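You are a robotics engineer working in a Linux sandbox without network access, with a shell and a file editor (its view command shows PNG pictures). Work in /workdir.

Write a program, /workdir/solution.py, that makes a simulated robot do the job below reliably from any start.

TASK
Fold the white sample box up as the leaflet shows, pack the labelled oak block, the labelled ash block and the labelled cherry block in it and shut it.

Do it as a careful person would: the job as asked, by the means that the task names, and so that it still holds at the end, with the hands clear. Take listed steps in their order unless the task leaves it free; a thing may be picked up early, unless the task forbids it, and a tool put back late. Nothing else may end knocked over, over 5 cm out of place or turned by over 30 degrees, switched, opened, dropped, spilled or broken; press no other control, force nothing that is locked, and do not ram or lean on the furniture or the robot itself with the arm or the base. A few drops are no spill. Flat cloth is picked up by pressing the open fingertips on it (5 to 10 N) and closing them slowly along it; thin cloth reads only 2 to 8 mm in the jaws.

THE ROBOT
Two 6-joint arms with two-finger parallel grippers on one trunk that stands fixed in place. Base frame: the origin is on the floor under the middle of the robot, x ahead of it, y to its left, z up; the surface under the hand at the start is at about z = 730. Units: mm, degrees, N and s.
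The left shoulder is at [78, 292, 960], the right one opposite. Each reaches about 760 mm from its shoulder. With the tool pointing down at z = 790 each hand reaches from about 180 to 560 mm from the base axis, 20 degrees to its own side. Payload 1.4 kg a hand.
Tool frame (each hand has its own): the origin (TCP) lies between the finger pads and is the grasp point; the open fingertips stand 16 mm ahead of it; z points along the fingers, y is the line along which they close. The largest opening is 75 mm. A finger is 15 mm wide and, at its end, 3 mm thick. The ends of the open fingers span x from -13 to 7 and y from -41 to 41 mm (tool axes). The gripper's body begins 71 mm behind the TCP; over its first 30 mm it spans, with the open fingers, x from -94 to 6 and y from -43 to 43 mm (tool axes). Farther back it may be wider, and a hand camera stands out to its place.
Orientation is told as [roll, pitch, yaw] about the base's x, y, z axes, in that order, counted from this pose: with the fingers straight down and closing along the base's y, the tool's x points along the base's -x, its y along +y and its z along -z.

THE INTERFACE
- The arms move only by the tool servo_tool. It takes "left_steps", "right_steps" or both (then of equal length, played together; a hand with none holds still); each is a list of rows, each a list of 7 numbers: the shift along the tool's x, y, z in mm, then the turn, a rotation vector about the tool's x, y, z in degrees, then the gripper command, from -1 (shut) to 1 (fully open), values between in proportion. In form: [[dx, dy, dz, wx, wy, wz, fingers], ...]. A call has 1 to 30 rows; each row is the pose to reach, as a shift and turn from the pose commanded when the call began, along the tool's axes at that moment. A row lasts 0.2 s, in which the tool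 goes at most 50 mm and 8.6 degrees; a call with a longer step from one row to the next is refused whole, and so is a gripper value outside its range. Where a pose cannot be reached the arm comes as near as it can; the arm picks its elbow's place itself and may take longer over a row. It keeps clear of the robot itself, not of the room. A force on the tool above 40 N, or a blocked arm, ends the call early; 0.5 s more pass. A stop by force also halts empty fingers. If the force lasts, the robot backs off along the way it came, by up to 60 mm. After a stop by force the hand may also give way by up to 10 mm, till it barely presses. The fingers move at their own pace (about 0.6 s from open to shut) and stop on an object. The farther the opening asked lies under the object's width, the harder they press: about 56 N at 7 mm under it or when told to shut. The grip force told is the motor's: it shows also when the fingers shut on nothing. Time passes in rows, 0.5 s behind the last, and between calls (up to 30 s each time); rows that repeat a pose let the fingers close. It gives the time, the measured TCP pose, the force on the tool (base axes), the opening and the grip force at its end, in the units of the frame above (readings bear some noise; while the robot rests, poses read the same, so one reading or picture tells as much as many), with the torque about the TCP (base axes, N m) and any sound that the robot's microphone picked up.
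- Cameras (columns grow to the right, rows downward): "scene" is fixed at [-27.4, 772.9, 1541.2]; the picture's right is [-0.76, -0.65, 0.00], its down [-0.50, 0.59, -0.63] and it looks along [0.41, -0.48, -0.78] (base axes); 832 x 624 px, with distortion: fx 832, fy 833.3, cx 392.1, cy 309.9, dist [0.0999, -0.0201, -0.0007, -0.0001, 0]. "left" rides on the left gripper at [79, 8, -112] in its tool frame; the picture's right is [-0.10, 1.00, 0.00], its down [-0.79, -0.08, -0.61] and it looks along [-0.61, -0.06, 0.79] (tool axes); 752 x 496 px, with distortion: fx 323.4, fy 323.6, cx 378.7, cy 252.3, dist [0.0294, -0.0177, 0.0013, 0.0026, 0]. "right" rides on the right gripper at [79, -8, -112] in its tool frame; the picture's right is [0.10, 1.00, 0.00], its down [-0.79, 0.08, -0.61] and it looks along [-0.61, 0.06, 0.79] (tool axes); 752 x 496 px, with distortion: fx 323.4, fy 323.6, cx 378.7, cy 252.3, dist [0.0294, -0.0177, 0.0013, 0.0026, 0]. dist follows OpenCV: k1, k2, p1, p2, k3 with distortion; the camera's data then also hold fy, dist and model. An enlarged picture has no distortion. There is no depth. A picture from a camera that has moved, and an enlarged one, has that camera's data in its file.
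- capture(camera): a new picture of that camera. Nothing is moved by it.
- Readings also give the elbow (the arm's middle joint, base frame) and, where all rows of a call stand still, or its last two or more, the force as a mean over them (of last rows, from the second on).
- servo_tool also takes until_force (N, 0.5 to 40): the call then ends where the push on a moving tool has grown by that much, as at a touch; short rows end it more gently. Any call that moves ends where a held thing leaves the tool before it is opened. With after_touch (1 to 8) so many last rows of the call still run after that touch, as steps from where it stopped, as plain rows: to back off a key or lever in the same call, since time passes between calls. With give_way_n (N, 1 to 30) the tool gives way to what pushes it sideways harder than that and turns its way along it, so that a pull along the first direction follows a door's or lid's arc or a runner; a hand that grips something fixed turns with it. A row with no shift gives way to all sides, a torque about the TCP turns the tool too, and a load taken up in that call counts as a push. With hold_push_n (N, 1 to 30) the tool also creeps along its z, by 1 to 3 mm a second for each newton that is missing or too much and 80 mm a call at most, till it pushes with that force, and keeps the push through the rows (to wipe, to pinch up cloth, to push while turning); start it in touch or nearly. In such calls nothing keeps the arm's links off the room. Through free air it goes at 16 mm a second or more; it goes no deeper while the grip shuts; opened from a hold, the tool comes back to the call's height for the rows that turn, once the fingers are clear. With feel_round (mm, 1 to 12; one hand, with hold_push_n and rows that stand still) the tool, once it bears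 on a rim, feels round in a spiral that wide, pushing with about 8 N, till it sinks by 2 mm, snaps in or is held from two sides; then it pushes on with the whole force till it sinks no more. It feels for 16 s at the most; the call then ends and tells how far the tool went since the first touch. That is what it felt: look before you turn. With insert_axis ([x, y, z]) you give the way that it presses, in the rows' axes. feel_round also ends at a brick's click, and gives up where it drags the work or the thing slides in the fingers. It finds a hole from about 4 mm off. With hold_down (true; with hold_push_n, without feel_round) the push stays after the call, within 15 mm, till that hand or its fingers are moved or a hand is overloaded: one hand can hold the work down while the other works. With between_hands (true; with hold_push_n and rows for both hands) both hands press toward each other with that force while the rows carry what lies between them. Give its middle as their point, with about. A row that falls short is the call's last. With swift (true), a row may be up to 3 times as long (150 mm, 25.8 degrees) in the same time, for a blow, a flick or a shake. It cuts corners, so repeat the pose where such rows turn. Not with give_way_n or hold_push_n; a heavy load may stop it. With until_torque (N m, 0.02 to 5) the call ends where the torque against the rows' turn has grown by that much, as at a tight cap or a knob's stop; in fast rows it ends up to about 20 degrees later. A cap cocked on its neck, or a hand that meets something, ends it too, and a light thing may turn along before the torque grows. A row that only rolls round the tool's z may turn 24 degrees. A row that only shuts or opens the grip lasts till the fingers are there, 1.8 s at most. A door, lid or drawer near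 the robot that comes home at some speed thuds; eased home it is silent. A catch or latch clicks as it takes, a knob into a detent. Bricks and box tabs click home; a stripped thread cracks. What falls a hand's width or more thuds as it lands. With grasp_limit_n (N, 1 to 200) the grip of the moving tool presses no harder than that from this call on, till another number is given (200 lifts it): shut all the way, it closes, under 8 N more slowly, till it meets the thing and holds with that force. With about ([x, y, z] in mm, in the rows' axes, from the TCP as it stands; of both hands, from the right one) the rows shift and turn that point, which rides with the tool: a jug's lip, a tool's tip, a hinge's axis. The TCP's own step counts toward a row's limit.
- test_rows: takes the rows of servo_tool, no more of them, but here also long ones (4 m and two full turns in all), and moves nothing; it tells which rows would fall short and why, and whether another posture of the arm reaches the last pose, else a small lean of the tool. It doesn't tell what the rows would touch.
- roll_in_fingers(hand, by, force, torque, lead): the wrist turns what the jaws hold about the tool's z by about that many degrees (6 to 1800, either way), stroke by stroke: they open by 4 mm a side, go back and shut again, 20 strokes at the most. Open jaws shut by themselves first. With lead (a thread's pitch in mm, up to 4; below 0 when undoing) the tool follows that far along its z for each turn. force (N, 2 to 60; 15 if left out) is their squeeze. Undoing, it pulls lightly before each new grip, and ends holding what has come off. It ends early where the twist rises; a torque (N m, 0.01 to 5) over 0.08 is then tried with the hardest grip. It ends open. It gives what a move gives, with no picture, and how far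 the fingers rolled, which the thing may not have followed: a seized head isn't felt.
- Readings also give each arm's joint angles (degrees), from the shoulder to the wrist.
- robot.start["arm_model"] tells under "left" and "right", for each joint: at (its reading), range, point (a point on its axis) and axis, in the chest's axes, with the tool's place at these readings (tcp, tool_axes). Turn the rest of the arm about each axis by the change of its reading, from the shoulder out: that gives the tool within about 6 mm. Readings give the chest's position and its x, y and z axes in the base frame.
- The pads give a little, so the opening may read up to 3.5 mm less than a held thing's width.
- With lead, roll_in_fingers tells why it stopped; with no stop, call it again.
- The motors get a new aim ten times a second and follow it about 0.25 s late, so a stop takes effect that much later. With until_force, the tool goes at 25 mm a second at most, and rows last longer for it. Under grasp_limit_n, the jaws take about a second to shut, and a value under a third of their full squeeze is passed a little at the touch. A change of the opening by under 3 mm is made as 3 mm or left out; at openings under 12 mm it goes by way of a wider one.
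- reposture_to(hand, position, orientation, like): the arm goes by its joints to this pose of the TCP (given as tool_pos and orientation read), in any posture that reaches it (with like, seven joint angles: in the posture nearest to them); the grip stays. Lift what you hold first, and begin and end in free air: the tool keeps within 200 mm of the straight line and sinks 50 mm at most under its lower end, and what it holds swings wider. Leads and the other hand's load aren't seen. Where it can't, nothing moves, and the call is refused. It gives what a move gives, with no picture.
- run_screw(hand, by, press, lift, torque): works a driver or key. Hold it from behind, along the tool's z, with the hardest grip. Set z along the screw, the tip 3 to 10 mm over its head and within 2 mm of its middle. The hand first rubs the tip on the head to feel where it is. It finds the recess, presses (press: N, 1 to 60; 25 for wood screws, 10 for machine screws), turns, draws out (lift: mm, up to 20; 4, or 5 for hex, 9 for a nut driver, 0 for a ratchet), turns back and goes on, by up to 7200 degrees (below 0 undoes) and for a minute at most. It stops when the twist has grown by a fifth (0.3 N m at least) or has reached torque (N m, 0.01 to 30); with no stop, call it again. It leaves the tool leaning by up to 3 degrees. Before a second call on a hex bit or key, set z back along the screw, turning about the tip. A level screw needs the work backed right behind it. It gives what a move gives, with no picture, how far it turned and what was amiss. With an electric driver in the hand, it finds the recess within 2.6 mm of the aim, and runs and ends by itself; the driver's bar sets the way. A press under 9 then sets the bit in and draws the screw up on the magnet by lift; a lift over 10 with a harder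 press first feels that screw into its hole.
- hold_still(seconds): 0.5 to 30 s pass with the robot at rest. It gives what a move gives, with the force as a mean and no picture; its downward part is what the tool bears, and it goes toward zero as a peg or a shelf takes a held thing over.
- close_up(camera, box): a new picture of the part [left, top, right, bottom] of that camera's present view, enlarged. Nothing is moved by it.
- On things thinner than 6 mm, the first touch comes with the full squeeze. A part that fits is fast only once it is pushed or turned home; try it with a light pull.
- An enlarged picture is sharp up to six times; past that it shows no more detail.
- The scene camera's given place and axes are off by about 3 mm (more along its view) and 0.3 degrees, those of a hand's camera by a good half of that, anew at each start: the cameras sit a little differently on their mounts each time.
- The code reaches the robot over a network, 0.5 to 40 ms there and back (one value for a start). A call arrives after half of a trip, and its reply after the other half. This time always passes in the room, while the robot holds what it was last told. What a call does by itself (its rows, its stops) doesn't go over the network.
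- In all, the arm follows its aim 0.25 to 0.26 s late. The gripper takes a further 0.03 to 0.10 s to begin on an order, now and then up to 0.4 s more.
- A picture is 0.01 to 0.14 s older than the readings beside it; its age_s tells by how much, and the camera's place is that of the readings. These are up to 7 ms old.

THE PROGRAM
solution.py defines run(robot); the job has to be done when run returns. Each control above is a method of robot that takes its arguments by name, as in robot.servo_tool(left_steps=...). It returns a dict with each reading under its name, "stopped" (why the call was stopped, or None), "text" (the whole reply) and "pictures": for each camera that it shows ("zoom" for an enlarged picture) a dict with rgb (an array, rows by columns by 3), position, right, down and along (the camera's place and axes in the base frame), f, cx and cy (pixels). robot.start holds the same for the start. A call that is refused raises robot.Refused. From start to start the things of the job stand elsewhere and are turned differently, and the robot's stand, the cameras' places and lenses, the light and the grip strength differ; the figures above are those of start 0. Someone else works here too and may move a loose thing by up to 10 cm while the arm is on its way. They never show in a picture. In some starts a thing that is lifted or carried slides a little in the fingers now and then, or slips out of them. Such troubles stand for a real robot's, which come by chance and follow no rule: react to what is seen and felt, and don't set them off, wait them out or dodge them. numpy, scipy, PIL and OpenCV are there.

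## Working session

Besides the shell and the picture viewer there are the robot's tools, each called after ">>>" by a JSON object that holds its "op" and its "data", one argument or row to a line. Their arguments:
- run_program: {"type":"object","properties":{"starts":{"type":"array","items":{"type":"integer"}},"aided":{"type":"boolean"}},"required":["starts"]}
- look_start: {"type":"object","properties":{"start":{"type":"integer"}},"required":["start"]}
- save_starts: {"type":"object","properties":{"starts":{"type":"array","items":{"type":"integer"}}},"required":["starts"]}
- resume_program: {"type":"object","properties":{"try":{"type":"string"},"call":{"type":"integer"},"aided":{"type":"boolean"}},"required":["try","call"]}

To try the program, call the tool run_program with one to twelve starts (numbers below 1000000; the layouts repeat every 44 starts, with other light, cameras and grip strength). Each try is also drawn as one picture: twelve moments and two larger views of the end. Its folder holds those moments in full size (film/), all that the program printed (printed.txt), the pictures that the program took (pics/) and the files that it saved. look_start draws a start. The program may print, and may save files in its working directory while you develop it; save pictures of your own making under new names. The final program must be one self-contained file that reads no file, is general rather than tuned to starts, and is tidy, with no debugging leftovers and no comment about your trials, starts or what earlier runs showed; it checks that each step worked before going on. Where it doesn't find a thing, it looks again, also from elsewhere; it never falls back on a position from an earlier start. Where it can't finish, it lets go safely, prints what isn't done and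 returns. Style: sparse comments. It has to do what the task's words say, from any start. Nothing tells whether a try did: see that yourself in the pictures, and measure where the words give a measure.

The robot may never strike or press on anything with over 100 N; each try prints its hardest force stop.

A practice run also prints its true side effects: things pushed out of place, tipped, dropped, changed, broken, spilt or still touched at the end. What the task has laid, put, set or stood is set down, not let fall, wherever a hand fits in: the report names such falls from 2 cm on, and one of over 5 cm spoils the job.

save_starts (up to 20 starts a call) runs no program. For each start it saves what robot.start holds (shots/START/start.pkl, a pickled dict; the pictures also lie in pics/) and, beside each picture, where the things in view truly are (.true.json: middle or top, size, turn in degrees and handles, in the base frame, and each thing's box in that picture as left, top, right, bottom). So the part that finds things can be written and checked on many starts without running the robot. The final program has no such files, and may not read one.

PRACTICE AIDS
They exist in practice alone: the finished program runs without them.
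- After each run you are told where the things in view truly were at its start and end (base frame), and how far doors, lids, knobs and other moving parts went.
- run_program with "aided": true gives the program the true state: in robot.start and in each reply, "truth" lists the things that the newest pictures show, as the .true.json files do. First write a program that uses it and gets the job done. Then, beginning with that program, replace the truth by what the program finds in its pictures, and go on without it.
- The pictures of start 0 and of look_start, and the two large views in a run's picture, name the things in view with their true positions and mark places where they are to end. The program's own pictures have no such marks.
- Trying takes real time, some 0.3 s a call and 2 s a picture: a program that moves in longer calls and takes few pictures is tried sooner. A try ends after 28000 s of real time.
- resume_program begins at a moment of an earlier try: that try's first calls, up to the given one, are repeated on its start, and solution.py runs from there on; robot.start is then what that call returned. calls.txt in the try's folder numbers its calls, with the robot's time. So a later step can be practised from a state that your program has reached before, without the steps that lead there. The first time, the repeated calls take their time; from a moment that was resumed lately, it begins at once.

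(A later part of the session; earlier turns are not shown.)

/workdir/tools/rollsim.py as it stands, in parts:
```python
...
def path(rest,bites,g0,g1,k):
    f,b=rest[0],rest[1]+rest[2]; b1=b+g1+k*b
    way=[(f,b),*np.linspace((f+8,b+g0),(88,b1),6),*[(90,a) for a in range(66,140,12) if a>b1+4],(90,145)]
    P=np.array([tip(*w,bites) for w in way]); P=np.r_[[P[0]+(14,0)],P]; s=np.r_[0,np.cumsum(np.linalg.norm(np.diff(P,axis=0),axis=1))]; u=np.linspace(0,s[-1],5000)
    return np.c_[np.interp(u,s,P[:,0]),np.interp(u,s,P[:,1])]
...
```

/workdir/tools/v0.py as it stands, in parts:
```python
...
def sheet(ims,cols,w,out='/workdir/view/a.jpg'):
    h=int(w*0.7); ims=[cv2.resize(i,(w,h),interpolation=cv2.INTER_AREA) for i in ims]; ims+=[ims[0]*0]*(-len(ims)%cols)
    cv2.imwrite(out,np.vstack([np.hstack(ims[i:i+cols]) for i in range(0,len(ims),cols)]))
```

View /workdir/runs/095_start1763/film.png

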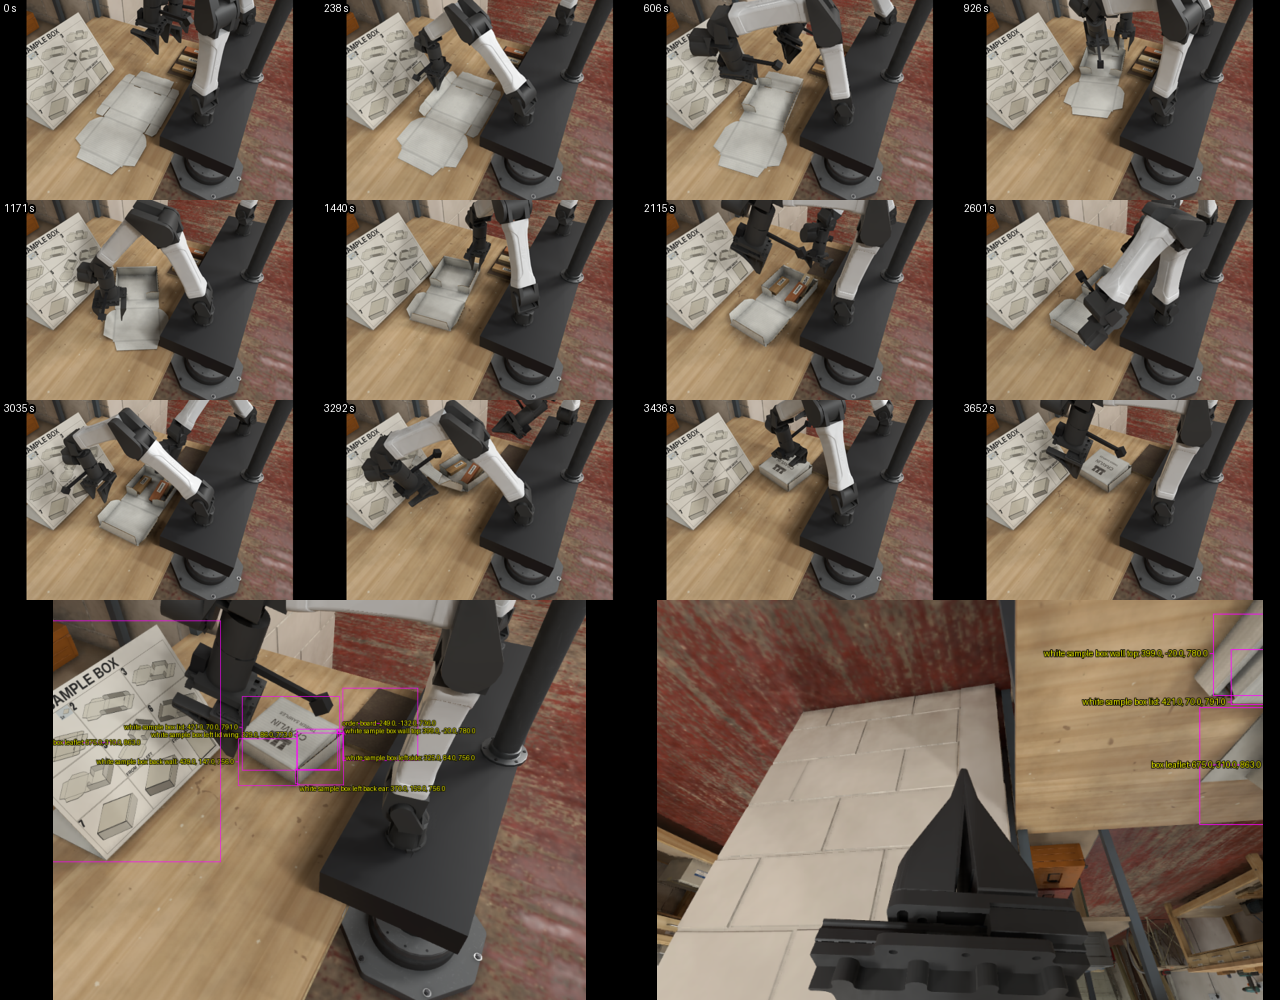

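```bash
cd /workdir; ls; ls runs | tail -20; wc -l src/*.py solution.py; ls runs/095_start1763/film runs/095_start2204/film
```

```text
__pycache__
cal0.pkl
exp
layouts.pkl
old
pics
runs
shots
solution.py
src
src_v1
src_v2
src_v3
src_v4
src_v5
src_v6
src_v7
src_v8
src_v9
start0
tools
view
092_start49
092_start58
092_start60
092_start61
092_start70
092_start85
093_start61
094_start61
095_start104
095_start105
095_start114
095_start129
095_start1322
095_start1763
095_start2204
095_start2646
095_start440
095_start84
095_start881
095_start93
   205 src/cell.py
   360 src/core.py
    88 src/dbg.py
    94 src/dev0.py
    39 src/dev1.py
    91 src/find.py
   621 src/fold.py
   273 src/lid.py
    40 src/main.py
    80 src/model.py
   218 src/pack.py
   375 src/place.py
   189 src/plan.py
   365 src/see.py
  2751 solution.py
  5789 total
runs/095_start1763/film:
00_0s.png
01_238s.png
02_606s.png
03_926s.png
04_1171s.png
05_1440s.png
06_2115s.png
07_2601s.png
08_3035s.png
09_3292s.png
10_3436s.png
11_3652s.png

runs/095_start2204/film:
00_0s.png
01_1195s.png
02_1989s.png
03_2406s.png
04_2581s.png
05_2742s.png
06_3005s.png
07_3071s.png
08_3164s.png
09_3240s.png
10_3341s.png
11_3459s.png
```

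```bash
cd /workdir; cat src/pack.py
```

```text
# ---------------------------------------------------------------- packing

PLACES = (53.0, -53.0, 0.0)
GRASP_HEIGHT = 2.5
HOOK_DEPTH = 11.0


def block_grasp(flip, lean, along=0.0):
    """The tool's pose in the block's axes: jaws across it, leaning along it."""
    return placed((along, 0, GRASP_HEIGHT - BLOCK[2] / 2), leaning(90 - 90 * flip, flip * lean), sole(flip * lean))


def place_of(u):
    return flat_pose(u, 2, 90, CARD + BLOCK[2] / 2)


class Put(Work):
    """Stands for setting the blocks down in the box."""

    def __init__(self, cell, arm, flip, lean):
        super().__init__(cell, arm, flip, lean)
        self.grasp = block_grasp(flip, lean)

    def outline(self):
        return [lifted(Aim(place_of(u) @ self.grasp, opening=46.0), height) for u in PLACES[:2] for height in (40, 75)]


def ferry(start, end, count=7):
    """Level poses from above one place of a block to above another."""
    turn, heights = wrap(yaw_of(end) - yaw_of(start)), np.linspace(start[2, 3] + 60, end[2, 3] + 72, count)
    return [flat_pose(*blend(start, end, share)[:2, 3], yaw_of(start) + turn * share, max(height, TABLE + 84))
            for share, height in zip(np.linspace(0, 1, count), heights)]


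def plan_ferry(cell, arm, block, goal):
    """The best way to take the block to the goal: its room, the block's poses on the way, and the grasp."""
    options, card, dice = [], cell.card(), np.random.default_rng(cell.failures.total())
    for start in (block.pose, block.pose @ flat_pose(0, 0, 180, 0)):
        way = np.array([start, *ferry(start, goal), goal])
        for flip, lean, along in product((1, -1), range(-48, 49, 12), (0, -25, 25)):
            grasp = block_grasp(flip, lean, along)
            poses = way @ grasp
            # An arm that is all but stretched out shakes.
            margin = min(room(cell, arm, poses, 60.0, at_block=True).min(), arm.kin.shape(poses)[1].min() - 9)
            if margin > 0:
                margin = min(margin, 2 * apart(balls(arm, poses, 46.0), card).min() + 20)
            merit = 16 + capped(margin) - abs(lean) / 5 - abs(along) / 4 + dice.uniform(0, 5 * cell.failures.total())
            options.append((margin - 3 if margin < 3 else merit, way, grasp))
    return max(options, key=lambda option: option[0])


def sight_block(cell, arm, block):
    """Where the block lies as seen from the hand that hovers over it."""
    cell.wait()
    seen = blocks_in(cell, cell.look(arm.hand), block.pose[:3, 3], 90)
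    label = apply(block.pose, (LABEL_PLACE, 0, 0))
    for other in seen:
        if np.linalg.norm(apply(other.pose, (LABEL_PLACE, 0, 0)) - label) < 22:
            turn = wrap(yaw_of(other.pose) - yaw_of(block.pose), 180)
            if abs(turn) < 8:
                return T(p=apply(other.pose, (LABEL_PLACE, 0, 0)) - label) @ about(label, UP * turn)
    raise Trouble('a block has moved')


class Hand(Work):
    """Handles a block; its aims are in base axes."""

    def frame(self):
        return T(p=UP * self.arm.floor)

    def holding(self):
        return abs(self.arm.read('opening') - BLOCK[1]) < 5

    def set_down(self, aim):
        self.stand(aim, 4)
        self.arm.laden, loose = False, aim._replace(opening=self.arm.read('opening') + 8)
        self.go(aim)
        self.go(loose, hold=2)
        self.go(lifted(loose, 75), step=12)


def pack_block(cell, arm, block, way, grasp):
    hand, pick = Hand(cell, arm), Aim(way[0] @ grasp, opening=66.0)
    bring(cell, arm, lifted(pick, 60), *[Aim(pose @ grasp, opening=66.0) for pose in way])
    pick = moved(sight_block(cell, arm, block), pick)
    hand.go(lifted(pick, 22), ease=True)
    arm.settle()
    hand.touch(lifted(pick, -GRASP_HEIGHT), 6)
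    hand.go(pick, step=3, hold=1)
    arm.grip(0.0, hold=2, grasp_limit_n=40)
    note('   held', arm.read('opening'), arm.read('grasp_force'))  #D
    if not hand.holding():
        raise Trouble('the block is not in the jaws')
    pick, arm.laden = pick._replace(opening=0.0), True
    *over, put = [Aim(pose @ grasp, opening=0.0) for pose in way[1:]]
    try:
        hand.go(lifted(pick, 20), *over, ease=True)
        arm.settle()
        peek(cell, arm.hand)  #D
        if not hand.holding():
            raise Trouble('the block has slipped out')
        hand.set_down(put)
    except Trouble:
        if arm.laden and hand.holding():
            hand.go(Aim(raised(arm.pose(), 85)), over[0])
            hand.set_down(pick)
        raise


def plan_relay(cell, arm, block, goal):
    """The best way to a free place on the table, from where a new grasp takes the block to the goal."""
    options, card = [(-99.0, None, None)], cell.card(above=-9)
    for y, x in product(range(-40, -350, -60), (400, 340, 460)):
        place = flat_pose(x, y, yaw_of(goal), TABLE + BLOCK[2] / 2)
        corners = apply(place, [(u, v, 0) for u in (-55, 0, 55) for v in (-45, 45)])
        margins = [outside(apply(inv(frame), corners), low, high).min() for frame, low, high in cell.obstacles.values()]
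        if min(*margins, cdist(corners, card).min() - 30, corners[:, 0].min() - cell.table_edge) > 20:
            score, way, grasp = plan_ferry(cell, arm, block, place)
            if score > 0 and options[-1][0] < 30:
                options.append((min(score, plan_ferry(cell, arm, block._replace(pose=place), goal)[0]), way, grasp))
    return max(options, key=lambda option: option[0])


def plan_hook(cell, arm, block, others):
    """The best place for the fingertips behind the nearer half of the block's far side, and the way from there."""
    frame = max((block.pose, block.pose @ flat_pose(0, 0, 180, 0)),
                key=lambda pose: pose[:3, 1] @ (pose[:3, 3] - arm.kin.points[0]))
    way, options, outward = -62 * frame[:3, 1], [], frame[:3, 0] @ unit(frame[:3, 3] - arm.kin.points[0])
    for u, heading, lean, spin in product((-40, -28, 28, 40), range(30, 151, 15), range(0, 61, 5), (0, -25, 25, -50, 50)):
        behind = rv(UP * heading) @ (HOOK_DEPTH * sin(lean) / cos(lean), 0, 0) + (u, BLOCK[1] / 2 + 10, BLOCK[2] / 2 - HOOK_DEPTH)
        merit = -lean / 6 - abs(heading - 90) / 15 - abs(spin) / 10 - abs(u) / 10 - u * outward / 4
        options.append((merit, frame @ placed(behind, leaning(heading, lean) @ rv(UP * spin), sole(lean))))
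    merits, starts = map(np.array, zip(*options))
    board, margins = cell.obstacles['board'][0], []
    for shift in (30 * UP, NONE, way / 2, way, way + 30 * UP):
        poses = T(p=shift) @ starts
        centres = balls(arm, poses, 0.0)
        margins += [room(cell, arm, poses, 0.0, at_block=True), arm.kin.shape(poses)[1] - 9, apart(centres, cell.card())]
        for pose, size in [(board, BOARD * (1, 1, 2)), *((other.pose, BLOCK) for other in others)]:
            margins.append(np.delete(outside(apply(inv(pose), centres), -size / 2, size / 2) - RADII, TIPS, 1).min(1) * 2 + 4)
    margin = np.min(margins, 0)
    best = np.argmax(merits + np.minimum(margin, 12) + 4 * np.minimum(margin, 3))
    note('   hook', round(margin[best]), np.argmin(margins, 0)[best] % (len(margins) // 5), starts[best][:3, 2], starts[best][:3, 0], apply(inv(frame) @ starts[best], sole(9)), way)  #D
    return Aim(starts[best], NONE, sole(9), 0.0), way


def hook_block(cell, arm, block, others):
    """Draws one end of a block that lies too far to be grasped nearer."""
    hand, (aim, way) = Hand(cell, arm), plan_hook(cell, arm, block, others)
    bring(cell, arm, lifted(aim, 30), aim, moved(T(p=way), aim))
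    hand.go(lifted(aim, 18), step=15, ease=True)
    arm.settle()
    hand.go(aim, step=4)
    note('   down', hand.where(aim.at) - apply(aim.pose, aim.at))  #D
    stroke = [moved(T(p=way * share), aim) for share in np.linspace(0.1, 1, 8)]
    hand.follow(*stroke)
    note('   drawn', hand.where(aim.at) - apply(stroke[-1].pose, aim.at), arm.force)  #D
    hand.go(lifted(stroke[-1], 30), step=8)


def take_stock(cell):
    """The blocks in the box and those elsewhere; looks farther afield till all are found."""
    box, board = cell.box[:3, 3], cell.obstacles['board'][0][:3, 3]
    left, right = cell.arms.values()
    blocks, earlier = [], []
    for arm, spot, radius in [(right, box, 90), (right, board, 130), (left, box, 90), (right, (box + board) / 2, 130),
                              (right, board, 200), (right, box, 90), (left, apply(cell.box, (0, 150, 0)), 200)]:
        other = cell.other(arm)
        if apart(bulk(other), spot + np.outer((50, 150, 250), UP)) < 110:
            park(cell, other)
        blocks = distinct(blocks + scout(cell, arm, spot + 20 * UP, earlier[2:], radius))
        earlier.append(arm.q)
        if len(blocks) >= len(BLOCKS):
            break
    inside = [np.abs(apply(inv(cell.box), block.pose[:3, 3])[:2]).max() < 75 for block in blocks]
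    return [b for b, x in zip(blocks, inside) if x], [b for b, x in zip(blocks, inside) if not x]


def free_place(cell, packed):
    """Where across the box the next block goes: in the middle of the widest gap, or at its outer end."""
    spans = sorted((u.min(), u.max()) for block in packed
                   for u in [apply(inv(cell.box) @ block.pose, [(x, y, 0) for x in (-55, 55) for y in (-21, 21)])[:, 0]])
    ends = [-85.0, *np.ravel(spans), 85.0]
    low, high = max(zip(ends[::2], ends[1::2]), key=lambda pair: pair[1] - pair[0])
    return PLACES[0] if high == 85 and low < 24 else PLACES[1] if low == -85 and high > -24 else (low + high) / 2, high - low


def pack(cell):
    arm = cell.arms['right']
    packing = Job(cell, [Put(cell, arm, flip, lean) for flip in (1, -1) for lean in (12, 24)])
    cell.failures.clear()
    arrange(cell, Both(packing, Both(lifting(cell), Shutting(cell))), 6.0)
    for _ in range(16):
        checkpoint(cell)  #D
        packed, loose = take_stock(cell)
        if len(packed) >= len(BLOCKS):
            return
        if not loose:
            continue
        u, width = free_place(cell, packed)
        if width < BLOCK[1] + 8:
            block = max(packed, key=lambda block: abs(wrap(yaw_of(inv(cell.box) @ block.pose) - 90, 180))
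                        + np.abs(apply(inv(cell.box), block.pose[:3, 3])[0] - PLACES).min())
            loose, (u, width) = [block], free_place(cell, [other for other in packed if other is not block])
        loose.sort(key=lambda block: list(BLOCKS).index(block.name))
        goal = cell.box @ place_of(u)
        plans = [(block, *plan_ferry(cell, arm, block, goal)) for block in loose]
        block, score, way, grasp = max(plans, key=lambda plan: min(plan[1], 18))
        note('pack', len(packed), len(loose), block.name, round(score), 'u %.0f' % u, grasp[:3, 2], grasp[:3, 3])  #D
        if score < 0:
            score, way, grasp = plan_relay(cell, arm, block, goal)
            note('  relay', round(score), score > 0 and way[-1][:3, 3])  #D
        if score >= 0:
            cell.failures[block.name] += not attempt(cell, lambda: pack_block(cell, arm, block, way, grasp))
        else:
            attempt(cell, lambda: hook_block(cell, arm, block, [other for other in loose if other is not block]))
    raise Trouble('%d of the blocks are in the box' % len(packed))
```

View /workdir/runs/095_start1763/film/06_2115s.png

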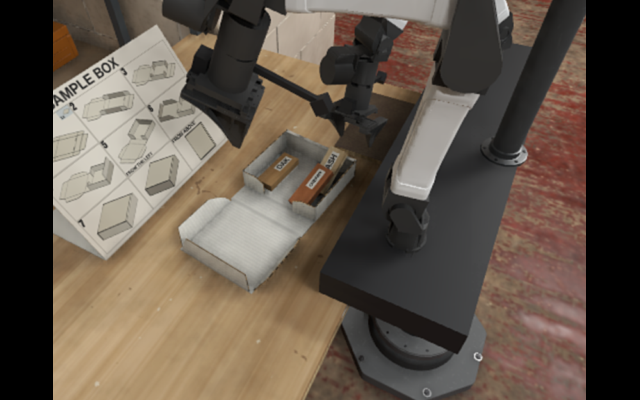

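```bash
cd /workdir; cat runs/095_start1763/printed.txt; head -5 runs/095_start1763/calls.txt; ls runs/095_start1763/pics | wc -l; ls runs/095_start1763/pics | head; cat runs/095_start1763/pics/$(ls runs/095_start1763/pics | grep json | sed -n 100p); ls runs/095_start1763
```

```text
Not done: shutting the lid (the lid stays ajar).
1 0.1 s capture
2 0.9 s capture
3 1.0 s capture
4 4.7 s servo_tool
5 10.1 s servo_tool
1210
000_left.json
000_left.png
000_right.json
000_right.png
000_scene.json
000_scene.png
001_scene.json
001_scene.png
002_left.json
002_left.png
{"position": [52.2, -79.1, 1110.6], "right": [0.2413, 0.9569, 0.1616], "down": [0.5695, -0.2745, 0.7748], "along": [0.7858, -0.0949, -0.6112], "f": 323.4, "cx": 378.7, "cy": 252.3, "fy": 323.6, "dist": [0.0294, -0.0177, 0.0013, 0.0026, 0], "model": "radial", "age_s": 0.035}calls.txt
film
film.png
pics
printed.txt
solution.py
```

```bash
cd /workdir; python3 - <<'E'
import re,glob,os
L=[l.split() for l in open('runs/095_start1763/calls.txt')]
from collections import Counter
print(Counter(l[3] for l in L))
caps=[l for l in L if l[3] in('capture','close_up')]
print(len(caps))
fs=sorted(glob.glob('runs/095_start1763/pics/*.png'))
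print(len(fs), fs[-5:])
E
```

```text
Counter({'servo_tool': 1221, 'capture': 507, 'hold_still': 359, 'close_up': 95, 'reposture_to': 13})
602
605 ['runs/095_start1763/pics/969_right.png', 'runs/095_start1763/pics/970_zoom.png', 'runs/095_start1763/pics/974_right.png', 'runs/095_start1763/pics/977_right.png', 'runs/095_start1763/pics/980_right.png']
```

View /workdir/runs/095_start1763/film.png

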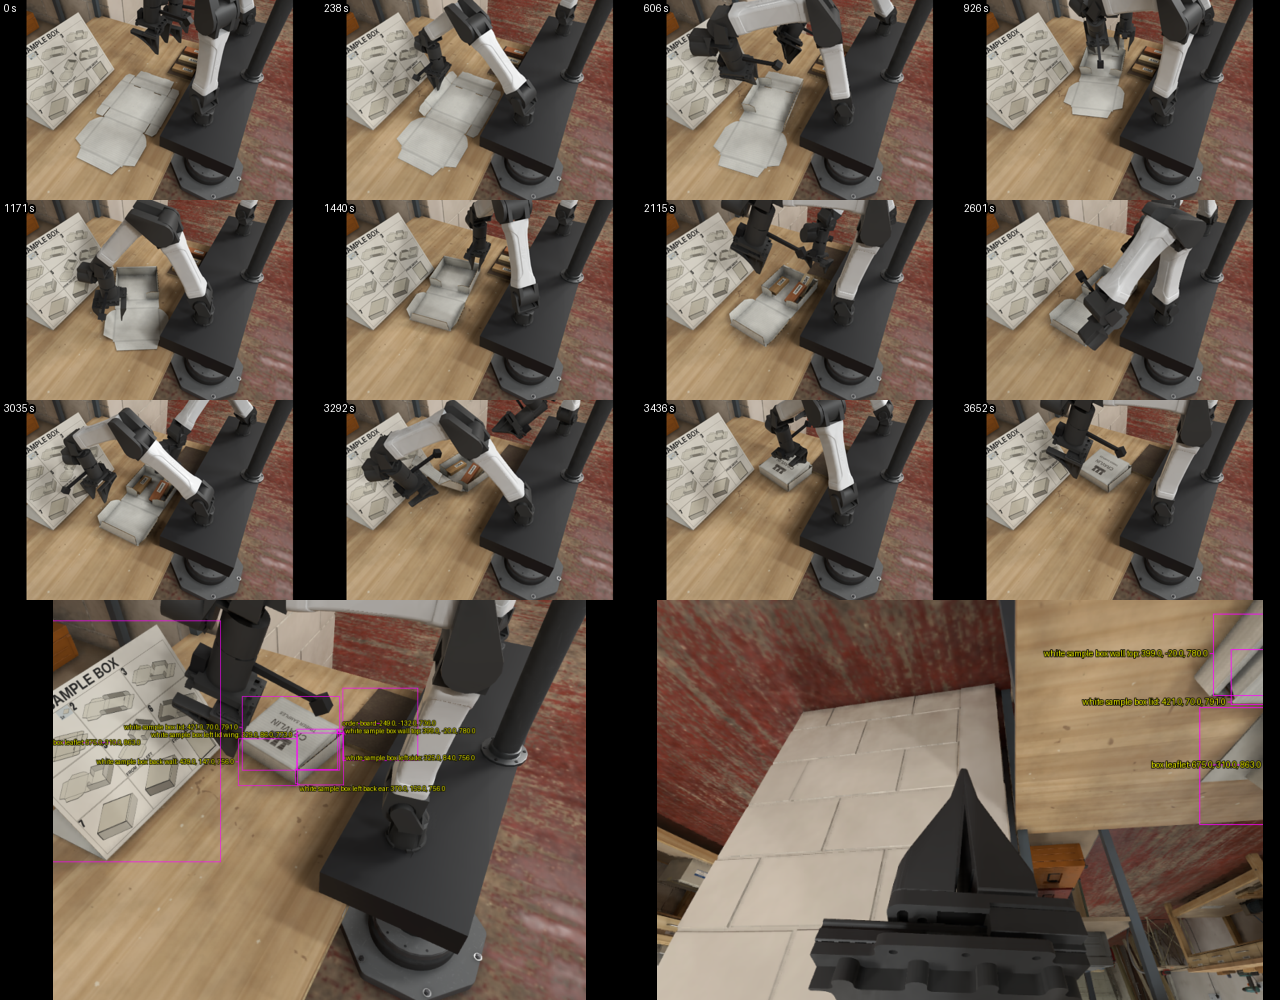

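```bash
cd /workdir; cat > tools/sheet.py <<'E'
"""sheet.py RUN_startN t0 t1 [camera] : contact sheet of the program's own pictures (final builds)"""
import sys,glob,os,cv2,numpy as np
d='/workdir/runs/'+sys.argv[1]; t0,t1=float(sys.argv[2]),float(sys.argv[3]); cam=sys.argv[4] if len(sys.argv)>4 else ''
step=int(sys.argv[5]) if len(sys.argv)>5 else 1
L=[l.split() for l in open(d+'/calls.txt')]
caps=[l for l in L if l[3] in('capture','close_up')]
fs=sorted(glob.glob(d+'/pics/*.png'),key=lambda f:int(os.path.basename(f).split('_')[0]))[3:]
sel=[(c,f) for c,f in zip(caps,fs) if t0<=float(c[1])<=t1 and (cam in ('','all') or any(k in f for k in cam.split(',')))][::step]
for c,f in sel: print(c[0],c[1],os.path.basename(f),end=' | ')
ims=[]
for c,f in sel[:30]:
    im=cv2.resize(cv2.imread(f),(376,248),interpolation=cv2.INTER_AREA)
    cv2.putText(im,'%s %ss %s'%(c[0],c[1],os.path.basename(f)[:-4]),(3,14),0,0.5,(0,255,255),1)
    ims.append(im)
n=5 if len(ims)>12 else 4
while len(ims)%n: ims.append(np.zeros_like(ims[0]))
cv2.imwrite('/workdir/view/sheet.png',np.vstack([np.hstack(ims[i:i+n]) for i in range(0,len(ims),n)]))
E
python3 tools/sheet.py 095_start1763 1440 2150 right
```

```text
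825 1461.9 869_right.png | 845 1493.9 889_right.png | 849 1499.2 893_right.png | 852 1502.7 896_right.png | 858 1512.8 902_right.png | 861 1516.9 905_right.png | 865 1523.7 909_right.png | 872 1541.6 916_right.png | 892 1579.5 937_right.png | 896 1583.5 941_right.png | 899 1587.2 944_right.png | 902 1593.0 947_right.png | 924 1628.7 969_right.png | 928 1632.7 974_right.png | 931 1636.4 977_right.png | 934 1641.3 980_right.png | 956 1677.3 1002_right.png | 960 1681.4 1006_right.png | 963 1685.1 1009_right.png | 966 1689.6 1012_right.png | 987 1723.3 1034_right.png | 991 1727.3 1038_right.png | 994 1731.0 1041_right.png | 997 1736.2 1044_right.png | 1018 1771.6 1065_right.png | 1022 1774.8 1069_right.png | 1025 1777.9 1072_right.png | 1031 1785.3 1078_right.png | 1034 1792.1 1081_right.png | 1039 1804.0 1086_right.png | 1045 1811.7 1093_right.png | 1066 1845.5 1114_right.png | 1070 1850.2 1118_right.png | 1073 1854.5 1121_right.png | 1079 1864.5 1127_right.png | 1087 1874.7 1135_right.png | 1091 1879.5 1139_right.png | 1094 1883.7 1142_right.png | 1101 1896.3 1149_right.png | 1109 1906.7 1158_right.png | 1113 1911.8 1162_right.png | 1116 1916.1 1165_right.png | 1123 1927.6 1172_right.png | 1131 1937.7 1180_right.png | 1135 1942.8 1184_right.png | 1138 1947.1 1187_right.png | 1145 1959.7 1194_right.png | 1153 1970.0 1202_right.png | 1157 1975.1 1206_right.png | 1160 1979.4 1209_right.png | 1167 1990.4 1216_right.png | 1175 2000.6 1224_right.png | 1179 2005.7 1228_right.png | 1182 2010.0 1232_right.png | 1189 2021.3 1239_right.png | 1197 2031.3 1247_right.png | 1201 2036.0 1251_right.png | 1204 2040.2 1254_right.png | 1211 2052.6 1261_right.png | 1219 2062.8 1269_right.png | 1223 2067.3 1273_right.png | 1226 2071.7 1276_right.png | 1233 2082.8 1283_right.png | 1241 2092.6 1291_right.png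 | 1245 2097.5 1295_right.png | 1248 2101.9 1298_right.png | 1255 2112.8 1305_right.png | 1263 2123.1 1314_right.png | 1267 2128.1 1318_right.png | 1270 2132.4 1321_right.png | 1277 2143.9 1328_right.png | 
```

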